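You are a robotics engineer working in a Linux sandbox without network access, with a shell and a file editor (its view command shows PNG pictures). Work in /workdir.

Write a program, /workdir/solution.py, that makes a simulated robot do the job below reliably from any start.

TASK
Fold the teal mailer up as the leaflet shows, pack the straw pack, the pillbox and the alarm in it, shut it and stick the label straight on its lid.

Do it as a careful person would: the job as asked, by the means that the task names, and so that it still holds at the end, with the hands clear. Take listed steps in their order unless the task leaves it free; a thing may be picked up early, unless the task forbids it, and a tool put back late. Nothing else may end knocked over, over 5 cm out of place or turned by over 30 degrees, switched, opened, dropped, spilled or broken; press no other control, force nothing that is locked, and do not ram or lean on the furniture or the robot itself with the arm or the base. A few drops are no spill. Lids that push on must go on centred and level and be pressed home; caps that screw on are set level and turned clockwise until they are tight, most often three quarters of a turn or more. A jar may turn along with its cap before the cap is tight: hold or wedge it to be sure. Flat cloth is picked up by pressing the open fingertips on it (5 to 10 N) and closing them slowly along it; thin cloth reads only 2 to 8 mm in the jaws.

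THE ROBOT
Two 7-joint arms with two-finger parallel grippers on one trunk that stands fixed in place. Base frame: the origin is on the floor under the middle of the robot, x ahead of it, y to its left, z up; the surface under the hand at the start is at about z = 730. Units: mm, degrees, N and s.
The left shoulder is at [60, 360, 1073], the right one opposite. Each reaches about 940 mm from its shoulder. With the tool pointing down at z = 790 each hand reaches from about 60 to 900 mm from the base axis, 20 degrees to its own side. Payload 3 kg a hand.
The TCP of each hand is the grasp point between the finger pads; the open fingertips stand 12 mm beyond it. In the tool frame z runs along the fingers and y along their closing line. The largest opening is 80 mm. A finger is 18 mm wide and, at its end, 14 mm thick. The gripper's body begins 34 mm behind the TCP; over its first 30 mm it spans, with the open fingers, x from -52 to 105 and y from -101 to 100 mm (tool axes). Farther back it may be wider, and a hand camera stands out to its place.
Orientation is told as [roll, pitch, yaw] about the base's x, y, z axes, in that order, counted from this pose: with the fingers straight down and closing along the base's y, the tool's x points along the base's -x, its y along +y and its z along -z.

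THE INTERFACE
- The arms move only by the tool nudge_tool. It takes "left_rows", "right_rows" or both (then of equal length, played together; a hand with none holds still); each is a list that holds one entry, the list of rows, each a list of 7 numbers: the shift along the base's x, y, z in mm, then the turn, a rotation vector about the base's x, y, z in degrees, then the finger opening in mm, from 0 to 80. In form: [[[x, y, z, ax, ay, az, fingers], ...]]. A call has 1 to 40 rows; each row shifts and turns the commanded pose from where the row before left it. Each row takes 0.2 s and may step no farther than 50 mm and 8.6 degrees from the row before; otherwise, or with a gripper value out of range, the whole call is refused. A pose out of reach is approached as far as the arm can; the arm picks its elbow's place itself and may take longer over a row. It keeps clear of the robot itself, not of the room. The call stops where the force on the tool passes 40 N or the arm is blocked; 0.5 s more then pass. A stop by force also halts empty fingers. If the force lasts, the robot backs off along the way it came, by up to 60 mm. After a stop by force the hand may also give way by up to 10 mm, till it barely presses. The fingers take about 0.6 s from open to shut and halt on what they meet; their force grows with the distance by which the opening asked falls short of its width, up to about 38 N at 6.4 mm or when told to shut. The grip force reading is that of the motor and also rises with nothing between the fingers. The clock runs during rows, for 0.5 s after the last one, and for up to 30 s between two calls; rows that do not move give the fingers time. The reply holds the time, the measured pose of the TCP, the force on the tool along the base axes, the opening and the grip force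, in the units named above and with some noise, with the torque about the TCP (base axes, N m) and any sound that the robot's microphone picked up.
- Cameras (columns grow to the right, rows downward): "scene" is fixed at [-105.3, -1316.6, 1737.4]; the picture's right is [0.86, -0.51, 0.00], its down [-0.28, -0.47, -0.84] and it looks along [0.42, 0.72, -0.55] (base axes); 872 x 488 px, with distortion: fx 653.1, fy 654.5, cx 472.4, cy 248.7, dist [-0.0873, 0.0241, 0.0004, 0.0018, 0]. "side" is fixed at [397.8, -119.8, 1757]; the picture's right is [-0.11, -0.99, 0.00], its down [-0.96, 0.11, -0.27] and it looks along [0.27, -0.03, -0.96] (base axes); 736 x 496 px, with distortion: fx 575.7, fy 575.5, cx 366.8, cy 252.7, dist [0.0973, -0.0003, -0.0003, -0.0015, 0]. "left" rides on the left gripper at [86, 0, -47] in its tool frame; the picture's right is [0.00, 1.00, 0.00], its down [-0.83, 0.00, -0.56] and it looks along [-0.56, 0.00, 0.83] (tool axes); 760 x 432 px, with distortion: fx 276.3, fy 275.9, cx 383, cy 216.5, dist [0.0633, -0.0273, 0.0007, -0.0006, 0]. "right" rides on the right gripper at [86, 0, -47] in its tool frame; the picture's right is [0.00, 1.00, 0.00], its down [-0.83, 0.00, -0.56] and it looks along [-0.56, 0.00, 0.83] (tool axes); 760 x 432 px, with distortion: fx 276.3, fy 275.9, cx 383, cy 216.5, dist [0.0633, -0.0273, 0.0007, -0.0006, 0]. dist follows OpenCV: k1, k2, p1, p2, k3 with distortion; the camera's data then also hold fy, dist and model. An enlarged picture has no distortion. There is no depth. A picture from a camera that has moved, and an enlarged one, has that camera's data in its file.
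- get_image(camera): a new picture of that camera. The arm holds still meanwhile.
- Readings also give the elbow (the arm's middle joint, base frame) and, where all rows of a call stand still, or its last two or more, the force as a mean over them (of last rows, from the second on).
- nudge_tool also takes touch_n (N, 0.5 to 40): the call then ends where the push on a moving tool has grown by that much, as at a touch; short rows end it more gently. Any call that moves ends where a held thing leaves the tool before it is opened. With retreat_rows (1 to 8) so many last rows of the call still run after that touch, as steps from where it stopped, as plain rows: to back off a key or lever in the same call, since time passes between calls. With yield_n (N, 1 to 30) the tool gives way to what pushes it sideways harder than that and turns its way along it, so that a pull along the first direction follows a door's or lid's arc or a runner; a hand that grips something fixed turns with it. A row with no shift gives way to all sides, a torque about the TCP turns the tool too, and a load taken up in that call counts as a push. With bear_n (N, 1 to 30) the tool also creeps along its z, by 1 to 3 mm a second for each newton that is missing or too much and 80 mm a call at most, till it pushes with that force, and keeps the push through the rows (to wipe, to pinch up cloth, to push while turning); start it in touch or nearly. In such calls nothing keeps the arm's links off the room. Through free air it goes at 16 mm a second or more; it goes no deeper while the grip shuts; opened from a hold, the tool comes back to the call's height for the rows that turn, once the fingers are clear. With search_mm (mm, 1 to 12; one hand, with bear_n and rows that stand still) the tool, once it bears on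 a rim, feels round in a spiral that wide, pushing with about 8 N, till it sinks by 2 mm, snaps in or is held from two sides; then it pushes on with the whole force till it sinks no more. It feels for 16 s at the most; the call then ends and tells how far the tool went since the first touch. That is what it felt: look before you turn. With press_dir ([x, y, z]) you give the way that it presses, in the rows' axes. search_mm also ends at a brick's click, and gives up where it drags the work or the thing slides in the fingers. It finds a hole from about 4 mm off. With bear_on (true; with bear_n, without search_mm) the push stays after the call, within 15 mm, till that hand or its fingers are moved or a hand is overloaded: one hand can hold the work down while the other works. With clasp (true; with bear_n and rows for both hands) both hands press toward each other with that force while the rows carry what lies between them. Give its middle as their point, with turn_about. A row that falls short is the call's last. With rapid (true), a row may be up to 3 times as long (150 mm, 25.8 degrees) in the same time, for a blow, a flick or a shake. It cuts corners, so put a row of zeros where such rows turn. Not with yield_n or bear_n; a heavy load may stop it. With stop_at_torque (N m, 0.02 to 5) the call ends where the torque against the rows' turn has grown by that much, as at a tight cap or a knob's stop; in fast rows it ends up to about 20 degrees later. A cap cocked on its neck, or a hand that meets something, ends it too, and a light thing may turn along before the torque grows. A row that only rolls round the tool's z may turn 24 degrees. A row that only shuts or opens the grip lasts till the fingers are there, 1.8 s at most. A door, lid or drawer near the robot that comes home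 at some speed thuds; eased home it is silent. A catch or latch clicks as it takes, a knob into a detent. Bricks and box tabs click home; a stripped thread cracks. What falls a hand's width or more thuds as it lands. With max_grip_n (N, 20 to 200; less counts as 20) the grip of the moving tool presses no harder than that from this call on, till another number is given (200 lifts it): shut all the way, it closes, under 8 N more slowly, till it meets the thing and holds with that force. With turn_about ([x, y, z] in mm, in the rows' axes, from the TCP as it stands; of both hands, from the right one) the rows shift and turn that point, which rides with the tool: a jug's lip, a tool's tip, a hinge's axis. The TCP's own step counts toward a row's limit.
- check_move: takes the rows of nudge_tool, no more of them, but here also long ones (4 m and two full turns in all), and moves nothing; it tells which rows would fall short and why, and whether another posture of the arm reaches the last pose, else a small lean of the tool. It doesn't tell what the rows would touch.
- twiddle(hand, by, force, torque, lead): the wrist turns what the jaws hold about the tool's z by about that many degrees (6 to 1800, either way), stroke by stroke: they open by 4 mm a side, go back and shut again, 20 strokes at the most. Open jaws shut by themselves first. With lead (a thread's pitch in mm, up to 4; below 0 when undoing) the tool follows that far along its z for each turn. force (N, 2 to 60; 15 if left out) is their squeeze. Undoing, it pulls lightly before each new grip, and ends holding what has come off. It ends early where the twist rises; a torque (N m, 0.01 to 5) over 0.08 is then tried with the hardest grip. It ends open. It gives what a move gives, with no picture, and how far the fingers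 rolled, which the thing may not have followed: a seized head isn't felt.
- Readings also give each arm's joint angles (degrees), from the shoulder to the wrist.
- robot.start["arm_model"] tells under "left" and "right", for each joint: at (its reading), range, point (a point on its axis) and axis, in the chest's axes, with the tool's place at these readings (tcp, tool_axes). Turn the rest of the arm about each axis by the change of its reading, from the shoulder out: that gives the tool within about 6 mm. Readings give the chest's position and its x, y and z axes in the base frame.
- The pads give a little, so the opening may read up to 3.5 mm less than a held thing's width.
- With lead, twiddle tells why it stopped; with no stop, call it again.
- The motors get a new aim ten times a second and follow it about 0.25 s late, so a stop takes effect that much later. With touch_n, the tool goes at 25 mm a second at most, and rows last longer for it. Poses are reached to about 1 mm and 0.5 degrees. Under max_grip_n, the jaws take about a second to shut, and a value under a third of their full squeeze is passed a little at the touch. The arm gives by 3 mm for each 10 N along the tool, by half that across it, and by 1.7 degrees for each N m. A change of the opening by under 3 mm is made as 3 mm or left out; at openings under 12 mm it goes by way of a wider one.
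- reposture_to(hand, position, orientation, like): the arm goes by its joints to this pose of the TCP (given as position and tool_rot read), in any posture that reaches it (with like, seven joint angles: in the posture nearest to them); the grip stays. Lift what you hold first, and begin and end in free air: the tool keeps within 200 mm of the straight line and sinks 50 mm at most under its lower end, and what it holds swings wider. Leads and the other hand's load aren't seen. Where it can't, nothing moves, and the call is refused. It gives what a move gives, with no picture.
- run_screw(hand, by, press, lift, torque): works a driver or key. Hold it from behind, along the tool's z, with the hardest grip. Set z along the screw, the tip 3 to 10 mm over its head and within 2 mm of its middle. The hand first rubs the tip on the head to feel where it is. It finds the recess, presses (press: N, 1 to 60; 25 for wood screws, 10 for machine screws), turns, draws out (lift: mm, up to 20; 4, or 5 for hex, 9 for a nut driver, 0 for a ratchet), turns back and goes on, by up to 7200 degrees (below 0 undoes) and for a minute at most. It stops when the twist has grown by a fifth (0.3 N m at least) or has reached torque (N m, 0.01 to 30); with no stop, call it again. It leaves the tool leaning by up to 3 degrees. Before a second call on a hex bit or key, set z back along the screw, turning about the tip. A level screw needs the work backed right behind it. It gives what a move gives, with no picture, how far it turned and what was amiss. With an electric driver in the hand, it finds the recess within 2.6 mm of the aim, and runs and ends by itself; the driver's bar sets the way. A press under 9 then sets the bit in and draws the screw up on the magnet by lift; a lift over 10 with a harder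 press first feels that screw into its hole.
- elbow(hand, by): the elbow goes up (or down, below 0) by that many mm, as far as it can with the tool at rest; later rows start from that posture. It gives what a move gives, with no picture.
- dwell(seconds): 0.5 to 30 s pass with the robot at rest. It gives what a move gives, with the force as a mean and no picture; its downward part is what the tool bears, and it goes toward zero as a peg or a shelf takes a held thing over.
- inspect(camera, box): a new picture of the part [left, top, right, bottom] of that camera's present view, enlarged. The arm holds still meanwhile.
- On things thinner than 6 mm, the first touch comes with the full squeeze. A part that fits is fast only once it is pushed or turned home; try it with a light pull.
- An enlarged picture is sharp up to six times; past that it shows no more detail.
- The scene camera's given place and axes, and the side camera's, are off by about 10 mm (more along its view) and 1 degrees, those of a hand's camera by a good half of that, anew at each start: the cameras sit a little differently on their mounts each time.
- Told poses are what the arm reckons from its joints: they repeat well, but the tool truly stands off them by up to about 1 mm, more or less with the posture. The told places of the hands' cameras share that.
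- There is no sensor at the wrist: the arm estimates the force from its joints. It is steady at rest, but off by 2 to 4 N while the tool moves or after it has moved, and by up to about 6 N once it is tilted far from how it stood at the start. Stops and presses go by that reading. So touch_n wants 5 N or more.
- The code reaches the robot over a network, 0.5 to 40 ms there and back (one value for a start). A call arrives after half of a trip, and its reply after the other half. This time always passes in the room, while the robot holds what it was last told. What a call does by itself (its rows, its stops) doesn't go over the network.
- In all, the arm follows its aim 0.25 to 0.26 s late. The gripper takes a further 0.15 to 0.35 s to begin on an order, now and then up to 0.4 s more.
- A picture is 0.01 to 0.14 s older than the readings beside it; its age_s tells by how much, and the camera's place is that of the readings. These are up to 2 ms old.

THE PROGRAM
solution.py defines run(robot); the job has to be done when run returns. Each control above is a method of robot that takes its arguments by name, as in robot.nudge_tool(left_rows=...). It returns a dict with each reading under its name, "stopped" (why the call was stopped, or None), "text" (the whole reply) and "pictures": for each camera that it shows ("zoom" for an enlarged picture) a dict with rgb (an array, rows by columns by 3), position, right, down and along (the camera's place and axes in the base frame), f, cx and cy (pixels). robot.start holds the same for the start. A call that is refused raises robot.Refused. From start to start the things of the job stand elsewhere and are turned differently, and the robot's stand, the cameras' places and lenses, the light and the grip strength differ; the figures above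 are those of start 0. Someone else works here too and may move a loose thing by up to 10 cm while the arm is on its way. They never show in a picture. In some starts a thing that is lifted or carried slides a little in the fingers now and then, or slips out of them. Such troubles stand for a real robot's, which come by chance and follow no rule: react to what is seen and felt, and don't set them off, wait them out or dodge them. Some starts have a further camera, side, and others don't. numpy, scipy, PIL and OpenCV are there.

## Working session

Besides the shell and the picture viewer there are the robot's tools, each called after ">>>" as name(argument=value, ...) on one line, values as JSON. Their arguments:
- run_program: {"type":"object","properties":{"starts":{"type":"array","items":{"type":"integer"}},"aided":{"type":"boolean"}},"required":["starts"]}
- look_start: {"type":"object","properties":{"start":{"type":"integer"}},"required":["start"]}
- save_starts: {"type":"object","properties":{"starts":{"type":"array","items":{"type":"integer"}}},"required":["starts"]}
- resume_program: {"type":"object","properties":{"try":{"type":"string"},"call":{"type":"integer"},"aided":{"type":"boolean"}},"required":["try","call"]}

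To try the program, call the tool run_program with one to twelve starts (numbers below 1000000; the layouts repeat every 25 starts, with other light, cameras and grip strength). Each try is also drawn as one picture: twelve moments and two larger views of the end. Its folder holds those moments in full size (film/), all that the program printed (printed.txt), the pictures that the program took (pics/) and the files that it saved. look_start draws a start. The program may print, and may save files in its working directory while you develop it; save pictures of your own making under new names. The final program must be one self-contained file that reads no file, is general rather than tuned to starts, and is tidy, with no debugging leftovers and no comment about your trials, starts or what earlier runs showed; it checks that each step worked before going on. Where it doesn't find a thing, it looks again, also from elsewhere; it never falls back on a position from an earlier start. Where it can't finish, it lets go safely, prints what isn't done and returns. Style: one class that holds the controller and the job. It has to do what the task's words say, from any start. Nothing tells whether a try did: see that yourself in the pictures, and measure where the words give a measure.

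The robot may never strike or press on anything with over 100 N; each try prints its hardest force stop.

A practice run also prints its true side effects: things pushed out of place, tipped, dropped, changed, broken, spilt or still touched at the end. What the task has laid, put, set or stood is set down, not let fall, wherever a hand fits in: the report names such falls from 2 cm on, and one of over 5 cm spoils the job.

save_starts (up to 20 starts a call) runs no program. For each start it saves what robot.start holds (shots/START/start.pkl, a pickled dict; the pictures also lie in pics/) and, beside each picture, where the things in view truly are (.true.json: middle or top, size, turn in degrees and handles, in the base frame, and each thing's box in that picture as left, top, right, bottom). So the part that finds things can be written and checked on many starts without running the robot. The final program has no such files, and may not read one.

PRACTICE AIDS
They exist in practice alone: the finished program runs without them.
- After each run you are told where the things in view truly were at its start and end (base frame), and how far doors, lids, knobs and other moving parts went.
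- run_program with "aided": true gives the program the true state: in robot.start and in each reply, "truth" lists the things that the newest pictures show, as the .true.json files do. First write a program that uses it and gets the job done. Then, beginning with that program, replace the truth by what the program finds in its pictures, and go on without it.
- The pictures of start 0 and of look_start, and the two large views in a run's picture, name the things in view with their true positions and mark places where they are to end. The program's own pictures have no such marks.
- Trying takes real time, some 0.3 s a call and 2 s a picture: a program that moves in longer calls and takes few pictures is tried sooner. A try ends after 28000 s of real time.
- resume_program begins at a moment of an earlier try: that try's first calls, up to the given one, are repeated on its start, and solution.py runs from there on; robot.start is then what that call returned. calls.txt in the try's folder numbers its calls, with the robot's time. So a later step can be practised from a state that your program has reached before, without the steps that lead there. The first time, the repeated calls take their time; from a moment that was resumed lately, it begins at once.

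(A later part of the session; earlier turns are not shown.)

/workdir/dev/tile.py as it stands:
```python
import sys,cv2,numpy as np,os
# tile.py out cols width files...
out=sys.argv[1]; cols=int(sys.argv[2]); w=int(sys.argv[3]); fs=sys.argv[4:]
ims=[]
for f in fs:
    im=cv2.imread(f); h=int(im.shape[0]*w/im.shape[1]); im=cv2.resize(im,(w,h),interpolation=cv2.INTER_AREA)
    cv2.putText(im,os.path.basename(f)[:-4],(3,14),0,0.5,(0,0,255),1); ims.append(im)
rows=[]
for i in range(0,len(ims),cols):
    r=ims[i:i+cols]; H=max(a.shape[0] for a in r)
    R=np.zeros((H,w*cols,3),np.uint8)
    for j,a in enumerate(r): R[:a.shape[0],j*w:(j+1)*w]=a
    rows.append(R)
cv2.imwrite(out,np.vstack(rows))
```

```bash
cd /workdir; cat src/f_see.py src/g_plan.py; cat dev/wrap.py
```

```text
    # ------------------------------------------------------------------------ seeing

    def picture(self, hand):
        """A new view from a hand's camera, its colours balanced on the table's."""
        shot = self.robot.get_image(camera=hand)['pictures'][hand]
        rgb = shot['rgb'].astype(np.float32)
        if hand not in self.gains:
            card = (rgb[..., 1] - rgb[..., 0] > 0.2 * (rgb[..., 1] + rgb[..., 0] + 10)).astype(np.uint8)
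            card = cv2.morphologyEx(card, cv2.MORPH_OPEN, np.ones((21, 21)))
            around = cv2.dilate(card, np.ones((35, 35))) > cv2.dilate(card, np.ones((13, 13)))
            if around.sum() > 2000:
                colour = np.median(rgb[around], 0)
                self.gains[hand] = (COLOURS['table'] / colour).astype(np.float32)
        rgb *= self.gains.get(hand, 1)
        green = rgb[..., 1] - rgb[..., 0]
        teal = cv2.GaussianBlur(green - 0.14 * (rgb[..., 1] + rgb[..., 0]), (0, 0), 0.8) > 1.5
        view = {'hand': hand, 'rgb': rgb, 'green': green, 'teal': teal.astype(np.uint8),
                'colours': name_colours(rgb), 'free': np.ones(teal.shape, np.uint8),
                'told eye': np.array(shot['position']),
                'told axes': np.array([shot['right'], shot['down'], shot['along']]),
                'focal': np.array([shot['f'], shot.get('fy', shot['f'])]),
                'centre': np.array([shot['cx'], shot['cy']]), 'dist': shot.get('dist', np.zeros(5))}
        view = aim_view(view, self.mounts[hand])
        hide(view, self.robot_solids(hand) + ([] if self.leaflet is None else [placed(self.leaflet, LEAFLET)]))
        return view

    def robot_solids(self, viewer):
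        """The parts of the robot that may show in the picture from a hand."""
        solids = []
        for hand in HANDS:
            tcp, axes, jaws = self.measured(hand)
            parts = [finger_corners(jaws, 1), finger_corners(jaws, -1)]
            if hand != viewer:
                parts += [np.where(CUBE > 0, high, low) for low, high in HAND_BOXES[1:]]
                corners = np.vstack([np.eye(3), -np.eye(3), 0.58 * CUBE])
                balls = arm_balls(self.arms[hand], self.joints(hand))
                solids += [ball + 1.2 * radius * corners for ball, radius in zip(balls, BALL_RADII)]
            solids += [tcp + part @ axes.T for part in parts]
        return solids

    def search_mailer(self, views, places, hinges):
        """Roughly fits the place, from several guesses, and some hinges to the teal in the views."""
        votes = [cv2.resize((2.0 * view['teal'] - 1).astype(np.float32) * view['free'], None,
                            fx=0.5, fy=0.5, interpolation=cv2.INTER_AREA) for view in views]
        expected = np.array([self.fold[name] for name in hinges])

        def score(values):
            frames = panel_frames(values[:3], {**self.fold, **dict(zip(hinges, values[3:]))})
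            teal = sum(overlap(vote, [project(view, face) for face in mailer_faces(view, frames)], 0.5)
                       for view, vote in zip(views, votes))
            return teal - 0.5 * np.abs(values[3:] - expected).sum()

        found = [climb(lambda place: score(np.r_[place, expected]), place, (16, 16, 8), 1)
                 for place in places]
        values = np.r_[max(found, key=lambda pair: pair[1])[0], expected]
        for _ in range(2):
            for move in np.eye(len(values))[3:]:
                values = max((values + move * (angle - values @ move)
                              for angle in (values @ move, *range(-100, 171, 15))), key=score)
            values, _ = climb(score, values, [4, 4, 2] + [8] * len(hinges), 1)
        self.place = values[:3]
        self.fold.update(zip(hinges, values[3:]))

    def fit_mailer(self, views, calibrate=False):
        """Fits the model's outline to the views; gives the share of it that they bear out."""
        hinges = sorted(self.bent)
        prior = np.r_[self.place, [self.fold[name] for name in hinges]]
        spread = np.r_[20, 20, 10, np.full(len(hinges), 4.0)]
        values = prior.copy()
        if calibrate:
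            values = np.r_[values, self.mounts['left'], self.mounts['right']]
            prior, spread = np.r_[prior, np.zeros(12)], np.r_[spread, np.tile([0.7, 0.7, 0.7, 5, 5, 11], 2)]

        def state(values):
            mounts = dict(zip(HANDS, values[-12:].reshape(2, 6))) if calibrate else self.mounts
            frames = panel_frames(values[:3], {**self.fold, **dict(zip(hinges, values[3:]))})
            return mounts, frames, [aim_view(view, mounts[view['hand']]) for view in views]

        def misses(values):
            _, frames, aimed = state(values)
            return np.concatenate([np.zeros(0)] + [
                np.sum((project(view, points @ frames[name][1].T + frames[name][0]) - seen) * normals, 1)
                for view, (found, _) in zip(aimed, edges) for name, points, normals, seen in found])

        for reach in (16, 12, 8, 8, 5, 3, 3, 3) if calibrate else (8, 5, 3, 3, 3):
            _, frames, aimed = state(values)
            edges = [mailer_edges(view, frames, reach) for view in aimed]
            values, miss, doubt = refine(misses, values, prior, spread, reach * 0.6)
        self.mounts = state(values)[0]
        self.place = np.r_[values[:2], wrap(values[2])]
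        self.fold.update(zip(hinges, values[3:]))
        self.doubt = doubt[:3]
        self.rms = np.median(np.abs(miss))
        return (np.abs(miss) < 1.5).sum() / max(80, sum(expected for _, expected in edges))

    def plan_view(self, views, z, maps):
        """The maps of the views, laid on a level plane over PLAN and averaged; NaN where unseen."""
        total, weight = 0, 0
        for view, image in zip(views, maps):
            pixels = project(view, np.dstack([PLAN, np.full(PLAN.shape[:2], z)]))
            free = sample(view['free'].astype(np.float32), pixels) > 0.99
            total, weight = total + sample(image.astype(np.float32), pixels) * free, weight + free
        return np.where(weight > 0, total / np.maximum(weight, 1), np.nan)

    def find_blank(self, views):
        """Finds the flat blank anywhere on the table."""
        teal = (self.plan_view(views, TABLE, [view['teal'] for view in views]) > 0.5).astype(np.uint8)
        depth = cv2.distanceTransform(cv2.morphologyEx(teal, cv2.MORPH_CLOSE, np.ones((3, 3))), cv2.DIST_L2, 5)
        middle = PLAN[np.unravel_index(depth.argmax(), depth.shape)]
        self.search_mailer(views, [(*placed((*middle, yaw), (0, -20)), yaw) for yaw in range(0, 360, 30)], [])

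    def find_edges(self, views):
        """The x of the table's near edge and the y of its left one, or None: the floor is greyer."""
        def first_rise(strip):
            rises = np.nan_to_num(strip[4:] - strip[:-4]).clip(-0.15, 0.15).mean(1)
            rises = np.convolve(rises, [0.3, 0.4, 0.3], 'same')
            return (rises.argmax() + 2) * PLAN_STEP if rises.max() > 0.033 else None

        warmth = self.plan_view(views, TABLE, [np.log((view['rgb'][..., 0] + 5) / (view['rgb'][..., 2] + 5))
                                               for view in views])
        xs, ys = PLAN[:, 0, 0], PLAN[0, :, 1]
        front = first_rise(warmth[xs < 560][:, np.abs(ys) < 400])
        if front is None:
            return None, None
        left = first_rise(warmth[np.abs(xs - xs[0] - front - 190) < 170][:, ys > 300].T[::-1])
        return xs[0] + front, left and ys[-1] - left

    def find_leaflet(self, views):
        """The leaflet stands at the back: white and teal, with bare table before it and beside it."""
        votes = [colour_votes(view, 'white teal green', 'grey black') for view in views]
        bare = [colour_votes(view, 'table', 'teal') for view in views]
        before = at_height(rectangle(440, 24) - (0, 14), 0)

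        def score(place):
            if not 400 < place[0] - self.edge < 580:
                return -np.inf
            return (covered(views, votes, placed(place, LEAFLET * [1, 0.3, 0.3]))
                    + covered(views, bare, placed(place, before)))

        return max((climb(score, (self.edge + 490, y, -90), (32, 32, 8), 3) for y in (-200, 0, 200)),
                   key=lambda found: found[1])[0]

    def find_thing(self, name, views, about=None):
        """The place of an item or of the label, anywhere or about a place; None if it doesn't show."""
        size, colours, marks, surround = THINGS[name]
        own, marked, around, table = (
            np.nan_to_num(self.plan_view(views, TABLE + size[3], [coloured(view, names) for view in views]))
            for names in (colours, marks, surround, 'table teal'))
        on_table = (cv2.blur(table, (75, 75)) > 0.15) & (PLAN[..., 0] > self.edge)
        if about is not None:
            on_table &= np.linalg.norm(PLAN - about[:2], axis=-1) < 130
        best, place = 0.25, None
        for yaw in range(0, 180, 15):
            inner = plan_patch(*size[:2], yaw)
            ring = plan_patch(size[0] + 44, size[1] + 44, yaw) - plan_patch(size[0] + 14, size[1] + 14, yaw)
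            score = cv2.filter2D(own, -1, inner / inner.sum()) * cv2.filter2D(around, -1, ring / ring.sum())
            score *= on_table & (cv2.filter2D(marked, -1, inner / inner.sum()) > 0.06)
            if score.max() > best:
                best, place = score.max(), (*PLAN[np.unravel_index(score.argmax(), score.shape)], yaw)
        if place is None:
            return None
        place, _ = fit_solid(views, colours, lambda place: placed(place, block_corners(size)), place, (8, 8, 8))
        if name != 'label':
            return place
        dark, turned = max((filled(views, f'{surround} white', placed(feeder_of(place - [0, 0, turned]), block_corners(FEEDER))), turned)
                           for turned in (0, 180))
        return place - [0, 0, turned] if dark > 0.7 else None

    def find_held(self, name, views, hand, corners):
        """How far a thing in the jaws has slid along the tool's x and z and turned about its y."""
        tcp, axes, _ = self.measured(hand)

        def corners_at(slide):
            return tcp + (corners @ turn([0, slide[2], 0]).T + [slide[0], 0, slide[1]]) @ axes.T

        slide, share = fit_solid(views, THINGS[name][1], corners_at, (0, 0, 0), (6, 3, 4))
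        return slide if share > 0.5 else None

    def overview(self, x):
        """Four views from high over the table."""
        self.move({hand: [overhead(self.aim[hand], 400)] for hand in HANDS})
        views = []
        for lean in (22, -3):
            self.move({hand: [pose((x, -200 * side, TABLE + 400), tool(180, lean, 0), 0)]
                       for side, hand in SIDES.items()})
            views += [self.picture(hand) for hand in HANDS]
        return views

    def survey(self):
        """Finds the table's edges, the leaflet, the blank and the things; calibrates on the blank."""
        for x in (430, 500, 380):
            views = self.overview(x)
            self.edge, _ = self.find_edges(views)
            if self.edge is None:
                continue
            self.leaflet = self.find_leaflet(views)
            for view in views:
                hide(view, [placed(self.leaflet, LEAFLET)])
            self.find_blank(views)
            middle = placed(self.place, (0, 78))
            for over in (pose((130, 0, TRAVEL), tool(0), 0), pose((160, -30, TRAVEL), tool(45, 10, -135), 0)):
                self.move({hand: posed((min(middle[0], 680), middle[1], -90), [over], side)
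                           for side, hand in SIDES.items()})
                views += [self.picture(hand) for hand in HANDS]
            if self.fit_mailer(views, calibrate=True) < 0.5:
                self.mounts = {hand: np.zeros(6) for hand in HANDS}
                continue
            views = [aim_view(view, self.mounts[view['hand']]) for view in views]
            self.edge, self.left_edge = self.find_edges(views[:4])
            self.things = {name: self.find_thing(name, views) for name in THINGS}
            if self.edge is not None and all(place is not None for place in self.things.values()):
                self.left_edge = self.left_edge or max(self.item_points(name)[:, 1].max() for name in ITEMS) + 30
                self.leaflet = self.find_leaflet(views)
                self.fixtures = np.vstack([leaflet_points(self.leaflet),
                                           block_points(feeder_of(self.things['label']), FEEDER)])
                return
        raise RuntimeError('not everything was found')

    def locate(self, name):
        """Looks all over the table for a thing that is no longer where it was."""
        self.rise()
        for x in (430, 520):
            place = self.find_thing(name, self.overview(x))
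            if place is not None:
                self.things[name] = place
                self.rest()
                return
        raise RuntimeError(f'the {name} is not in sight')

    def look(self, expected=()):
        """From rest: finds the mailer, the angles of some creases whatever they are, and moved items."""
        self.fold.update(expected)
        self.bent.update(expected)
        place, fold = self.place, dict(self.fold)
        for aside in (0, 70, -40):
            self.rest(aside)
            views = [self.picture(hand) for hand in HANDS]
            guesses = [place] + [place + (*70 * np.array(cos_sin(way)), 0) for way in range(0, 360, 60) if aside]
            self.search_mailer(views, guesses, list(expected))
            if self.fit_mailer(views) > 0.45:
                break
            self.place, self.fold = place, dict(fold)
        else:
            raise RuntimeError('the mailer does not look as it should')
        for name in self.loose_items():
            if filled(views, 'table', placed(self.things[name], block_corners(THINGS[name][0]))) > 0.6:
                seen = self.find_thing(name, views, self.things[name])
                if seen is not None and self.off_mailer(seen):
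                    self.things[name] = seen
        self.views = views

    def loose_items(self):
        return [name for name in ITEMS if name in self.things]

    def off_mailer(self, place):
        return distance_outside(placed(self.place, rectangle(190, 110)), [place[:2]])[0] > 0

    # ------------------------------------------------------------------------ planning

    def item_points(self, name):
        return block_points(self.things[name], THINGS[name][0])

    def in_way(self, sweep):
        return [name for name in self.loose_items() if sweep_gap(sweep, self.item_points(name)) < 12]

    def sweep_cost(self, sweep):
        """High for coming near the leaflet or the feeder; low for items, which can be moved."""
        return 3 * max(0, 40 - sweep_gap(sweep, self.fixtures)) + 6 * len(self.in_way(sweep))

    def reach_cost(self, place, stage):
        return 3 * max(0, *(overreach(self.arms[hand], posed(place, stage[side], side)) + 10
                            for side, hand in SIDES.items()))

    def lid_sweep(self, place):
        return working(place, LID_STAGE) + sliding(TRAY_BOXES[1:], place, place)

    def tray_sweep(self, place):
        return working(place, TRAY_STAGE) + sliding(TRAY_BOXES, place, place)

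    def wall_sweep(self, place):
        return (working(place, WALL_STAGE) + sliding(BLANK_BOXES, place, place)
                + sliding(TRAY_BOXES, place, self.tray_place))

    def whole_sweep(self, route):
        return (sliding(BLANK_BOXES, *route) + self.wall_sweep(self.wall_place)
                + self.tray_sweep(self.tray_place) + self.lid_sweep(self.lid_place))

    def overhang(self, place):
        """How far the front wall juts out over the table's edge where it is hooked."""
        return self.edge - placed(place, (-49, -111))[0]

    def choose_places(self):
        """Where to raise the front and back walls, where to finish the tray, and where the rest."""
        def lid_cost(place):
            return (self.reach_cost(place, LID_STAGE) + self.sweep_cost(self.lid_sweep(place))
                    + 0.08 * abs(place[0] - 530) + 0.06 * abs(place[1]))

        def tray_cost(place):
            return (self.reach_cost(place, TRAY_STAGE) + self.sweep_cost(self.tray_sweep(place))
                    + 0.3 * shortfall(place[0], 540) + 0.06 * abs(place[1]) + 8 * any(place != self.lid_place))

        def wall_cost(place):
            return (self.reach_cost(place, WALL_STAGE) + self.sweep_cost(self.wall_sweep(place))
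                    + 0.4 * (place[2] + 90) + 0.3 * abs(self.overhang(place) - 40)
                    + 0.03 * abs(place[1] - self.place[1]) + 0.03 * abs(place[1]))

        places = [np.array([max(460, self.edge + 75) + x, y, -90])
                  for x in range(0, 101, 20) for y in range(-140, 161, 20)]
        self.lid_place = min(places, key=lid_cost)
        self.tray_place = min(places, key=tray_cost)
        places = [np.array([self.edge + x, y, yaw]) for x in range(40, 111, 10)
                  for y in range(-180, 161, 20) for yaw in range(-90, -49, 10)]
        self.wall_place = min((place for place in places if 30 <= self.overhang(place) <= 75
                               and blank_supported(place, self.edge)), key=wall_cost)

    def blank_route(self):
        """The places by which the blank gets to the table's edge: straight, or turning on the way."""
        def cost(route):
            legs = [offset_to(*leg) for leg in zip(route, route[1:])]
            passed = [place for leg in zip(route, route[1:]) for place in between(*leg)][3:]
            return (self.sweep_cost(sliding(BLANK_BOXES, *route)) + 8 * len(legs)
                    + sum(0.03 * np.hypot(x, y) for x, y, _ in legs)
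                    + 20 * sum(not blank_supported(place, self.edge) for place in passed))

        start, goal = self.place, self.wall_place
        swing = offset_to(start, goal)[2]
        routes = [[start, goal]] + [[start, np.array([self.edge + x, y, start[2] + part * swing]), goal]
                                    for x in range(70, 231, 40) for y in range(-160, 161, 40) for part in (0, 0.5, 1)]
        routes.sort(key=cost)
        return next((route for route in routes[:60] if all(map(self.can_push, route, route[1:]))), routes[0])

    def can_push(self, start, goal):
        way = between(start, goal)
        while len(way) > 1:
            count, _ = self.cage_plan(way)
            if count < min(4, len(way)):
                return False
            way = way[count - 1:]
        return True

    def cage_plan(self, way):
        """How many places of a way the hands can take the blank through; their corners and cameras."""
        def reach(hand, corner, camera):
            count, worst = 0, 0
            for place in way:
                step = posed(place, [caging(corner, camera, out=5)])
                turned, gap = abs(heading(hand, step[0][1])), box_gap(HAND_BOXES, step, self.fixtures)
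                if (turned > 110 or gap < 10 or overreach(self.arms[hand], step) > 8
                        or (step[0][0][1] - place[1]) * self.arms[hand]['sign'] > -42):
                    break
                count, worst = count + 1, max(worst, turned + 4 * shortfall(gap, 30))
            return count, -worst, camera

        plans = []
        for corner in np.array([(1, 1), (1, -1), (-1, 1), (-1, -1)]):
            corners = dict(zip(HANDS, (corner, -corner)))
            best = {hand: max(reach(hand, corners[hand], camera) for camera in (0, 90, 180, 270)) for hand in HANDS}
            long_lever = corner.prod() * (way[-1][2] - way[0][2]) < 0
            plans.append((min(best[hand][0] for hand in HANDS), long_lever,
                          {hand: (corners[hand], best[hand][2]) for hand in HANDS}))
        count, _, cage = max(plans, key=lambda plan: plan[:2])
        return count, cage

    def grip_cost(self, name, place, grip, around):
        """How badly the left hand gets at an item that lies at a place."""
        goal = posed(place, [grip])[0]
        poses = [goal, lifted(goal, 40), lifted(goal, 120)]
        turned = abs(heading('left', goal[1]))
        return (6 * max(0, overreach(self.arms['left'], poses) + 2) + 0.05 * turned + max(0, turned - 125)
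                + 4 * max(0, 6 - box_gap(HAND_BOXES, poses, around)))

    def surroundings(self, name):
        return np.vstack([self.fixtures, mailer_points(self.place, self.fold)]
                         + [self.item_points(other) for other in self.loose_items() if other != name])

    def best_grip(self, name):
        around, place = self.surroundings(name), self.things[name]

        def cost(way):
            swing = turn_between(self.aim['left'][1], posed(place, [way[0]])[0][1])
            return way[2] + self.grip_cost(name, place, way[0], around) + 0.03 * np.linalg.norm(swing)

        return min(grips_for(name), key=cost)

    def parking_place(self, name, grip, sweep):
        """A place for an item that is out of the way, and where it can be gripped for packing."""
        size, around = THINGS[name][0], self.surroundings(name)

        def cost(place):
            points = block_points(place, size)
            crowd = box_gap(np.array([block_corners(size)[[0, 6]]]), [(*frame(place), 0)], around)
            return (3 * max(0, 35 - sweep_gap(sweep, points)) + 2 * max(0, 45 - crowd)
                    + 3 * max(0, self.edge + 30 - points[:, 0].min(), points[:, 1].max() + 30 - self.left_edge)
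                    + self.grip_cost(name, place, grip, around) + 0.2 * max(0, place[0] - 700)
                    + 0.02 * np.hypot(*offset_to(self.things[name], place)[:2]))

        places = [np.array([x, y, yaw]) for x in np.arange(self.edge + 50, 800, 30)
                  for y in np.arange(self.left_edge - 50, 100, -25) for yaw in (0, 90, 180, 270)]
        return min((place for place in places if abs(heading('left', frame(place)[1] @ grip[1])) < 100), key=cost)
import sys,pickle,time,traceback,numpy as np
sys.path.insert(0,'/workdir')
import main; from main import *
np.set_printoptions(precision=1,suppress=True,linewidth=220)
LOG=open('log.txt','w')
def log(*a):
    print(*a,file=LOG); LOG.flush()
class Proxy:
    def __init__(s,robot): s._r=robot; s.n=0; s.truth={}; s.fresh={}; s.start=robot.start; s.Refused=robot.Refused; s.pics=0; s.note(robot.start)
    def note(s,r):
        s.fresh={t['name']:t for t in r.get('truth') or []}; s.truth.update(s.fresh)
    def __getattr__(s,name):
        f=getattr(s._r,name)
        def g(**k):
            s.n+=1; r=f(**k); s.note(r)
            if r.get('stopped'): log('      STOP call',s.n,r['stopped'][:130])
            for key in r:
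                if 'out of reach' in key: log('      SHORT call',s.n,key[:5],str(r[key])[:120])
            for l in r['text'].split('\n'):
                if any(w in l for w in('click','thud','crack','sound','heard')): log('      SOUND call',s.n,l[:120])
            return r
        return g
SHORT=lambda n:''.join(w[0] for w in n.split())
class Dev(MailerJob):
    def true_place(s):
        t=s.robot.truth; m=t.get('teal mailer')
        if not m: return None
        f=s.robot.fresh
        K={'front wall':(0,-51.5),'back wall':(0,51.5),'left outer wall':(-93.3,0),'right outer wall':(93.3,0)}
        K={k:v for k,v in K.items() if 'pivot' in f.get('teal mailer '+k,{})}
        if len(K)<2: return np.array([*m['centre'][:2],m['yaw']],float)
        a=np.array(list(K.values()),float)@[1,1j]; b=np.array([f['teal mailer '+k]['pivot'][:2] for k in K],float)@[1,1j]
        y=np.degrees(np.angle(((b-b.mean())*np.conj(a-a.mean())).sum())); y=m['yaw']+np.clip(wrap(y-m['yaw']),-.5,.5)
        o=b.mean()-a.mean()*np.exp(1j*np.radians(y)); return np.array([o.real,o.imag,y])
    def true_fold(s,fresh=True): return {n[12:]:t['now'] for n,t in (s.robot.fresh if fresh else s.robot.truth).items() if 'now' in t and n.startswith('teal mailer ')}
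    def perr(s):
        p=s.true_place()
        if p is None: return ''
        e=offset_to(s.place,p); return np.r_[placed((0,0,-s.place[2]),e[:2]),e[2]]
    def look(s,expected=()):
        s.seen={}; t0=time.process_time()
        try: super().look(expected)
        finally:
            T=s.true_fold(False)
            log('   look c%d t%.0f'%(s.robot.n,s.reading['t']),s.place,'err',s.perr(),'share %.2f'%s.share,' '.join('%s%s %.0f/%s'%('*'*(n in expected),SHORT(n),s.fold[n],'%.0f'%T[n] if n in T else '?') for n in s.fold if n in s.bent or abs(T.get(n,0)-s.fold[n])>4),'cpu %.0f'%(time.process_time()-t0))
    def fit_mailer(s,*a,**k):
        s.share=super().fit_mailer(*a,**k); return s.share
    def touch_table(s,*h): super().touch_table(*h); log('      felt',{k:round(s.felt[k],1) for k in h},[s.reading[k+'_wrist_force'][2] for k in h])
    def trim_heights(s): log('      z',np.array([s.measured(h)[0][2]-TABLE-TIP-s.felt[h] for h in HANDS]),s.perr()); super().trim_heights()
    def find_thing(s,name,views,about=None):
        p=super().find_thing(name,views,about); t=s.robot.truth.get(name)
        if len(views)!=2: log('      find',name,len(views),p,'err',None if p is None or not t else offset_to((*t['centre'][:2],t['yaw']),p,360 if name=='label' else 180))
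        elif p is not None and t and not near((*t['centre'][:2],t['yaw']),p,20,181): log('      WRONG',name,p,t['centre'])
        return p
    def find_held(s,name,views,hand,corners):
        r=super().find_held(name,views,hand,corners); t=s.robot.truth.get(name); tcp,axes,_=s.measured(hand)
        log('      held',name,r,t and ((np.array(t['centre'])-tcp)@axes,corners.mean(0),t['yaw'],t['tilt'])); return r
    def status(s,tag,hands=HANDS):
        o,M=frame(s.place); T=s.true_fold(); out=[]
        for h in hands:
            tcp,ax,g=s.measured(h); F=np.array(s.reading[h+'_wrist_force'])@M
            if h==s.holder: out.append('%s F%s'%(h[0],F.round().astype(int)))
            elif tcp[2]<TABLE+TRAVEL-20: out.append('%s%s e%s F%s g%.0f/%.0f'%(h[0],((tcp+TIP*ax[:,2]-o)@M).round().astype(int),((tcp-s.aim[h][0])@M).round().astype(int),F.round().astype(int),g,s.reading[h+'_grasp_force']))
        gap=arm_gap(*[arm_balls(s.arms[h],s.joints(h)) for h in HANDS]); room=min(joint_room(s.arms[h],s.joints(h)) for h in HANDS)
        log('     ',tag,'c%d'%s.robot.n,*out,s.perr(),' '.join('%s %.0f'%(SHORT(n),v) for n,v in T.items() if abs(v-s.fold.get(n,0))>4),'GAP %.0f'%gap if gap<30 else '','ROOM %.0f'%room if room<6 else '')
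    def strokes(s,side,path,*names):
        for n in names: super().strokes(side,path,n); s.status(n)
    def approach(s,side,path): super().approach(side,path); s.status('approach')
    def bear(s,*a,**k): super().bear(*a,**k); s.status('bear')
    def pinch(s,*a): super().pinch(*a); s.status('pinch')
    def feel(s,*a,**k): r=super().feel(*a,**k); s.status('feel'); return r
    def reposture(s,h,goal,q):
        q0=s.joints(h); super().reposture(h,goal,q); m=np.abs(s.joints(h)-q).max(); m>15 and log('      posture',h,q0.round().astype(int),'->',q.round().astype(int),'miss %.0f'%m)
    def choose_places(s): super().choose_places(); log('   plan edge',s.edge,s.left_edge,'leaflet',s.leaflet,'blank',s.place,'wall',s.wall_place,'tray',s.tray_place,'lid',s.lid_place)
    def push_blank(s,goal): log('   push',s.place,'->',goal); super().push_blank(goal); s.status('pushed')
    def set_down(s,name,place,*a): log('   park',name,s.things[name],'->',place); super().set_down(name,place,*a)
    def packed(s,name):
        r=super().packed(name); t=s.robot.truth.get(name); o,M=frame(s.place); log('   packed',name,r,t and ((np.array(t['centre'])-o)@M,wrap(t['yaw']-s.place[2],180),t['tilt'])); return r
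    def label_place(s):
        r=super().label_place(); t=s.robot.truth.get('label'); o,M=frame(s.place); log('   label',r,t and ((np.array(t['centre'])-o)@M,wrap(t['yaw']-s.place[2]),t['tilt'],t['foot_top_z'])); return r
    def attempt(s,action,*a):
        def act():
            try: action()
            except RuntimeError as e:
                log('   INTERRUPTED',str(e)[:100],[f'{f.name}:{f.lineno}' for f in traceback.extract_tb(e.__traceback__)[1:] if 'main' in f.filename]); s.status('at'); raise
        super().attempt(act,*a)
    def steps(s):
        out=[]
        for i,(what,f) in list(enumerate(super().steps()))[s.first:s.last]:
            def g(i=i,what=what,f=f):
                s.save(i); log('STEP',i,what,'call',s.robot.n,'t',s.reading['t'])
                try: f()
                except BaseException as e: log('FAILED',what,repr(e)[:200]); raise
                s.save(i+1)
            out.append((what,g))
        return out
    def save(s,i):
        d={k:v for k,v in s.__dict__.items() if k not in('robot','reading','views')}; d['calls']=s.robot.n; d['truth']=s.robot.truth
        pickle.dump(d,open('state_%02d.pkl'%i,'wb'))
def go(robot,first=0,last=99,state=None,cls=None):
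    p=Proxy(robot); cls=cls or Dev
    if state:
        d=pickle.load(open('/workdir/runs/%s/state_%02d.pkl'%(state,first),'rb')); j=cls.__new__(cls); j.__dict__.update(d); j.robot=p; j.reading=robot.start; p.n=d['calls']; p.truth={**d['truth'],**p.truth}; j.views=[]
    else: j=cls(p)
    j.first,j.last=first,last; t=time.time()
    if last<99: print("(partial run: steps %d..%d only)"%(first,last-1))
    j.run(); log('END call',p.n,'t',j.reading['t'],'real %.0f'%(time.time()-t)); return j
```

```bash
cd /workdir; ls runs/065_start7 runs/065_start7/film; cut -c1-260 runs/065_start7/log.txt | tail -70
```

```text
runs/065_start7:
calls.txt
film
film.png
log.txt
pics
printed.txt
solution.py
state_00.pkl
state_01.pkl
state_02.pkl
state_03.pkl
state_04.pkl

runs/065_start7/film:
00_0s.png
01_36s.png
02_56s.png
03_81s.png
04_99s.png
05_118s.png
06_140s.png
07_175s.png
08_209s.png
09_267s.png
10_320s.png
11_356s.png
      find label 8 [ 632. -442. -122.] err [ 1.  0. -2.]
STEP 1 make room call 13 t 11.7
   plan edge 332.0 532.0 leaflet [834. -48. -97.] blank [451.  -75.7 -94. ] wall [402.  20. -80.] tray [540   0 -90] lid [480   0 -90]
   look c16 t30 [450.8 -76.  -94. ] err [-1.1  0.6  0. ] share 1.00  cpu 0
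      find alarm 1 [536.2 287.5   0. ] err [11.2  3.5  1. ]
      find alarm 1 [535.8 284.    0. ] err [10.8  0.   1. ]
      feel c23 l[-365   59    7] e[ 1  0 -1] F[-1  0 -1] g58/0 [-1.   0.1  0. ]   
      feel c25 l[-365   59   20] e[ 1 -1  0] F[-1  0 -2] g39/30 [-1.   0.1  0. ]   
   park alarm [535.8 284.    0. ] -> [442. 357.  90.]
      feel c27 l[-431  -40   15] e[1 0 0] F[-1 -1 -1] g39/32 [-0.9  0.6  0. ]   
      STOP call 28 stopped in row 2 (left hand): the force on the tool changed by as much as was asked; the commanded pose now lies on the row's line
      feel c28 l[-431  -40    8] e[0 0 0] F[-1 -1 -1] g39/31 [-0.9  0.6  0. ]   
   look c33 t58 [450.7 -75.8 -94.1] err [-0.8  0.7  0.1] share 1.00  cpu 0
      find straw pack 1 [593.  171.5  80. ] err [ 0.  -1.5  1. ]
      find straw pack 1 [593.  171.2  80. ] err [ 0.  -1.8  1. ]
      feel c40 l[-256  124    8] e[0 0 0] F[-1  0  0] g54/0 [-0.6  0.8  0.1]   
      feel c42 l[-256  124   20] e[ 0 -1  0] F[-1  0 -1] g34/32 [-0.6  0.8  0.1]   
   park straw pack [593.  171.2  80. ] -> [622. 382.  90.]
      feel c44 l[-469  138   15] e[ 0 -1  0] F[-1  0 -2] g34/31 [-0.8  1.  -0.1]   
      feel c45 l[-469  138    8] e[ 0 -1  0] F[-2  0 -1] g34/31 [-0.8  1.  -0.1]   
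   look c50 t83 [450.  -76.1 -93.9] err [-1.2  1.4 -0.1] share 0.81  cpu 0
STEP 2 raise the front wall call 50 t 83.3
   push [450.  -76.1 -93.9] -> [402.  20. -80.]
      posture right [ 21   0 -12 131  16  48 -91] -> [-21   0  30 131  16  48 -91] miss 42
      felt {'left': np.float64(-0.0), 'right': np.float64(-0.0)} [4.4, 9.4]
      z [2.1 2.3] [-1.1  1.4 -0.1]
      z [0.9 1.2] [-1.1  1.4 -0.1]
      z [1.6 1.3] [ 1.1 -0.9 -1.1]
      pushed c64 l[-153   73    3] e[0 0 1] F[-1  1 -1] g0/24 r[152 -74   3] e[-1 -1  0] F[-3  2  1] g0/24 [ 1.6 -0.7 -1. ]   
   look c69 t120 [400.8  18.  -80.8] err [-0.4  0.8 -0.3] share 0.99  cpu 0
      bear c79 r F[ 3 -4 26] [-0.3  0.6  0. ]   
      approach c81 l[-59 -87  20] e[-1  0 -1] F[-2  0  0] g80/0 r F[ 2 -3 23] [-0.9  1.1 -0.2]   
      touch c82 l[-59 -73   6] e[-1  0 -1] F[-1  2  0] g80/0 r F[ 2 -3 23] [-0.9  1.1 -0.2]   
      lift c83 l[-58 -37  52] e[ 0 -1 -1] F[-1 -2  1] g30/2 r F[ 1  2 26] [-1.3  7.8 -2.1] fw 80  
      bend c84 l[-58   5  30] e[ 0 -1  2] F[-2 -4 12] g30/2 r F[ 1  4 23] [-1.9  8.  -2.2] rfe -10 fw 140 lfe -10  
      leave c86 l[-59 -51 100] e[-1  1 -1] F[-1  0 -1] g30/0 r F[ 0  4 22] [-1.8  7.8 -2.2] fw 84  
   look c91 t175 [407.3  20.7 -82.8] err [0.3 0.7 0.2] share 0.98 *fw 84/84 cpu 1
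STEP 3 raise the back wall call 91 t 174.6
      bear c98 r F[ 2 -5 20] [-0.1  1.  -0.3]   
      approach c100 l[  0 286  12] e[0 0 0] F[ 0  1 -1] g70/0 r F[ 1 -4 21] [-0.4  1.  -0.2]   
      hover c101 l[  0 286   2] e[ 0 -1 -1] F[-1  0 -1] g70/0 r F[ 1 -4 21] [-0.4  1.  -0.2]   
      felt {'left': np.float64(0.2)} [6.8]
      touch c103 l[ -1 281   0] e[-1  5  1] F[-1 13  0] g70/0 r F[ 1 -5 21] [-0.7  0.8  0.1]   
      bow c105 l[ -1 291  17] e[-1 -1  0] F[-1 -1 -1] g70/0 r F[ 0 -6 22] [-0.8 -0.2  0.1] l 9  
      wedge c106 l[ -1 270   7] e[-1  0  1] F[0 2 0] g70/0 r F[-1 -6 21] [-0.8 -0.2  0.1] l 9  
      hook c107 l[ -1 254  51] e[-1  0  1] F[-3  2 -1] g70/0 r F[-1 -5 21] [-0.8 -0.2  0.1] tf 4 bw 7 l 18  
      lift c108 l[ -1 162 164] e[-1  0  0] F[-2  2  0] g70/0 r F[-1 -4 19] [-0.7  0.3 -0.1] tf 6 bw 32 l 37  
      leave c109 l[ -2 295 139] e[-2  0  0] F[-1  0 -1] g70/0 r F[-1 -3 20] [-0.7  0.8  0.1] bw 11  
      bear c122 r F[ 1 -1 20] [-0.7  0.8  0.1] bw 10 l 14  
      approach c124 l[-36 243  79] e[-1  2  2] F[-3  5  2] g30/0 r F[ 2 -1 20] [-1.1 -2.2  0.9] tf 4 bw 8  
      lift c125 l[-35  53 192] e[0 0 0] F[-1  2  0] g30/0 r F[ 1  0 20] [-1.1 -2.2  0.9] tf 5 l 36 bw 66  
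      over c126 l[-35 -46 154] e[ 0 -1  1] F[0 1 1] g30/0 r F[ 1  0 20] [-0.9 -2.3  0.9] tf 5 l 37  
      down c127 l[-35  -1  78] e[0 0 1] F[-2  0  2] g30/0 r F[ 1  0 21] [-1.  -2.3  0.9] l 33 bw 114 tf 2  
      bend c128 l[-36  19  31] e[-1  5  8] F[-4  9 17] g30/0 r F[ 1  0 20] [-1.1 -3.3  0.9] bw 141 l 16 rbe -7 lbe -7  
      leave c130 l[-36  97 200] e[-1  0  0] F[-1  1 -1] g30/0 r F[ 1  0 20] [-1.1 -4.1  1.4] rbe -10 tf 2 l 18 bw 89  
   look c136 t291 [403.2  21.1 -81.5] err [ 0.1 -0.3 -0.5] share 0.75 fw 77/77 *bw 94/89 *l 8/18 *tf 8/2 rbe 0/-10 lbe 0/-10 cpu 1
STEP 4 loosen the right side call 136 t 291.2
      pinch c142 r[ 41 -57  37] e[ 1  0 -1] F[0 2 2] g0/23 [-10.3 124.2   6. ] tf 3 l 62 bw 106  
   look c149 t314 [583.9  84.  -50.3] err [-0.1  0.  -0.1] share 0.69 fw 77/77 bw 89/92 l 8/46 tf 8/3 rbe 0/-10 lbe 0/-8 cpu 1
      STOP call 152 stopped in row 4 (right hand): the force on the tool passed its limit at 53 N (the readings are from after the stop); the commande
   INTERRUPTED stopped in row 4 (right hand): the force on the tool passed its limit at 53 N (the readings are from ['slide:1774', 'work:1046', 'move:1035']
      at c152 r[ 40 -52  70] e[0 0 0] F[0 2 7] g31/1 [-1.1 49.6  0.3] tf -20 l 64 bw 112 rbe -8  
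   look c156 t326 [616.8 109.2 -52.5] err [-0.4  0.4 -0.1] share 0.68 fw 78/78 bw 85/92 l 8/46 tf 8/-13 rbe 0/-8 lbe 0/-8 cpu 1
      pinch c160 l[-40 -57  37] e[ 0  0 -1] F[-1  1 -1] g0/25 [-0.2 88.  -1. ] tf -11 l 43 fw 71 bw 105 lbe -8  
   look c173 t347 [540.   0. -90.] err [-148.6  127.1   35.5] share 0.07 fw 78/75 bw 85/99 l 8/43 tf 8/-11 rbe 0/-8 lbe 0/-8 cpu 3
   INTERRUPTED the mailer does not look as it should ['in_place:1809', 'keep_in_place:1789', 'attempt:1802', 'look:1461']
      at c173 [-148.6  127.1   35.5] lbe -8 l 43 bw 99 tf -11  
   look c182 t356 [540.   0. -90.] err [-148.6  127.1   35.5] share 0.11 fw 78/75 bw 85/99 l 8/43 tf 8/-11 rbe 0/-8 *rwt 4/-0 *riw 11/0 lbe 0/-8 cpu 4
FAILED loosen the right side RuntimeError('the mailer does not look as it should')
END call 182 t 356.0 real 531
```

```bash
cd /workdir; sed -n '134,160p' runs/065_start7/calls.txt | cut -c1-220; python dev/tile.py /tmp/a.png 2 700 runs/065_start7/film/09_267s.png runs/065_start7/film/10_320s.png runs/065_start7/film/11_356s.png; cut -c1-230 runs/065_start8/log.txt | sed -n '/STEP 4/,$p'; ls runs/065_start7/pics | tail -30 | tr '\n' ' '
```

```text
134 291.2 s nudge_tool
135 291.2 s get_image
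136 291.3 s get_image
137 293.3 s nudge_tool
138 295.1 s reposture_to
139 296.9 s reposture_to
140 300.6 s nudge_tool
141 301.9 s nudge_tool
142 303.7 s nudge_tool
143 306.8 s nudge_tool
144 308.5 s nudge_tool
145 309.8 s nudge_tool
146 311.5 s nudge_tool
147 313.5 s nudge_tool
148 313.5 s get_image
149 313.6 s get_image
150 315.5 s nudge_tool
151 319.6 s nudge_tool
152 321.3 s nudge_tool
153 324.0 s nudge_tool
154 325.7 s nudge_tool
155 325.7 s get_image
156 325.8 s get_image
157 327.0 s nudge_tool
158 330.3 s nudge_tool
159 331.6 s nudge_tool
160 333.3 s nudge_tool
STEP 4 loosen the right side call 122 t 276.0
      pinch c127 l[-40 -57  39] e[0 1 1] F[-1  0  2] g3/37 [-1.  -0.1  0.3] lfe -8 bw 72 l 42 lbe -6 rfe -8  
   look c134 t297 [543.6   0.9 -90.2] err [-1.1 -0.6  0.2] share 0.50 fw 83/83 bw 84/72 l 19/38 tf 8/-0 rfe 0/-8 rbe 0/-6 lfe 0/-8 lbe 0/-6 cpu 0
      bear c141 l F[-4 -6 20] [-1.5 92.9 -0.7] lfe -8 rfe -8 bw 72 l 59 tf 2  
      approach c143 l F[-4 -6 19] r[238   0  13] e[-1  0  1] F[ 1  1 -1] g50/0 [-1.5 92.9 -0.7] lfe -8 rfe -8 bw 72 l 59 tf 2  
      hover c144 l F[-4 -6 19] r[238   1   3] e[-1  1  0] F[1 2 0] g50/0 [-1.5 92.9 -0.7] lfe -8 rfe -8 bw 72 l 59 tf 2  
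      felt {'right': np.float64(-0.2)} [3.5]
      touch c146 l F[-4 -6 19] r[228   0   0] e[-1  0  1] F[2 1 0] g50/0 [-1.5 92.9 -0.7] lfe -8 rfe -8 bw 72 l 59 tf 2  
      bow c148 l F[-4 -6 20] r[247   0  21] e[-2  0  1] F[0 1 0] g50/0 [-1.5 92.9 -0.7] lfe -8 rfe -8 bw 72 l 59 tf 2  
      leave c149 l F[-4 -6 19] r[253   0 101] e[-1  0  1] F[ 0  1 -1] g50/0 [-1.5 92.9 -0.7] lfe -8 rfe -8 bw 72 l 59 tf 2  
   look c158 t343 [637.6   2.3 -90.6] err [ 0.3 -0.6 -0.4] share 0.51 fw 85/85 bw 72/72 l 35/59 tf 7/2 rfe 0/-8 rbe 0/-6 *rwt 1/-0 *riw 18/0 lfe 0/-8 lbe 0/-6 cpu 2
STEP 5 loosen the left side call 158 t 343.0
      pinch c162 l[-40 -56  37] e[ 0  1 -1] F[0 0 0] g0/27 [ 18.8  83.1 -10.9] tf 2 lfe -8 l 74 rfe -8 bw 97  
   look c169 t360 [ 720.8  -17.  -101.4] err [ 0.5 -0.1 -0.1] share 0.60 fw 75/85 bw 82/97 l 35/60 tf 7/2 rfe 0/-8 rbe 0/-6 rwt -7/-0 riw 9/0 lfe 0/-8 lbe 0/-6 cpu 1
      pinch c173 r[ 41 -57  38] e[1 1 0] F[0 1 0] g0/26 [-11.7  60.1   5.9] tf 2 fw 84 l 69 rfe -5 bw 104 rbe -6 lfe -6  
   look c186 t384 [543.   0. -90.] err [ 12.1 186.8  -5.5] share 0.09 fw 75/84 bw 82/91 l 35/56 tf 7/1 rfe 0/-5 rbe 0/-6 rwt -7/-0 riw 9/0 lfe 0/-6 lbe 0/-6 cpu 5
   INTERRUPTED the mailer does not look as it should ['in_place:1809', 'keep_in_place:1789', 'attempt:1802', 'look:1461']
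      at c186 [ 12.1 186.8  -5.5] rbe -6 lbe -6 l 56 bw 91 riw 0 rwt -0 tf 1  
   look c195 t394 [543.   0. -90.] err [ 12.1 186.8  -5.5] share 0.14 fw 75/84 bw 82/91 l 35/56 tf 7/1 rfe 0/-5 rbe 0/-6 rwt -7/-0 riw 9/0 lfe 0/-6 lbe 0/-6 *lwt 4/-0 *liw 11/-0 cpu 6
FAILED loosen the left side RuntimeError('the mailer does not look as it should')
END call 195 t 394.2 real 587
180_right.json 180_right.png 187_left.json 187_left.png 188_right.json 188_right.png 199_left.json 199_left.png 200_right.json 200_right.png 202_left.json 202_left.png 203_right.json 203_right.png 205_left.json 205_left.png 206_right.json 206_right.png 208_left.json 208_left.png 209_right.json 209_right.png 211_left.json 211_left.png 212_right.json 212_right.png 215_left.json 215_left.png 216_right.json 216_right.png 
```

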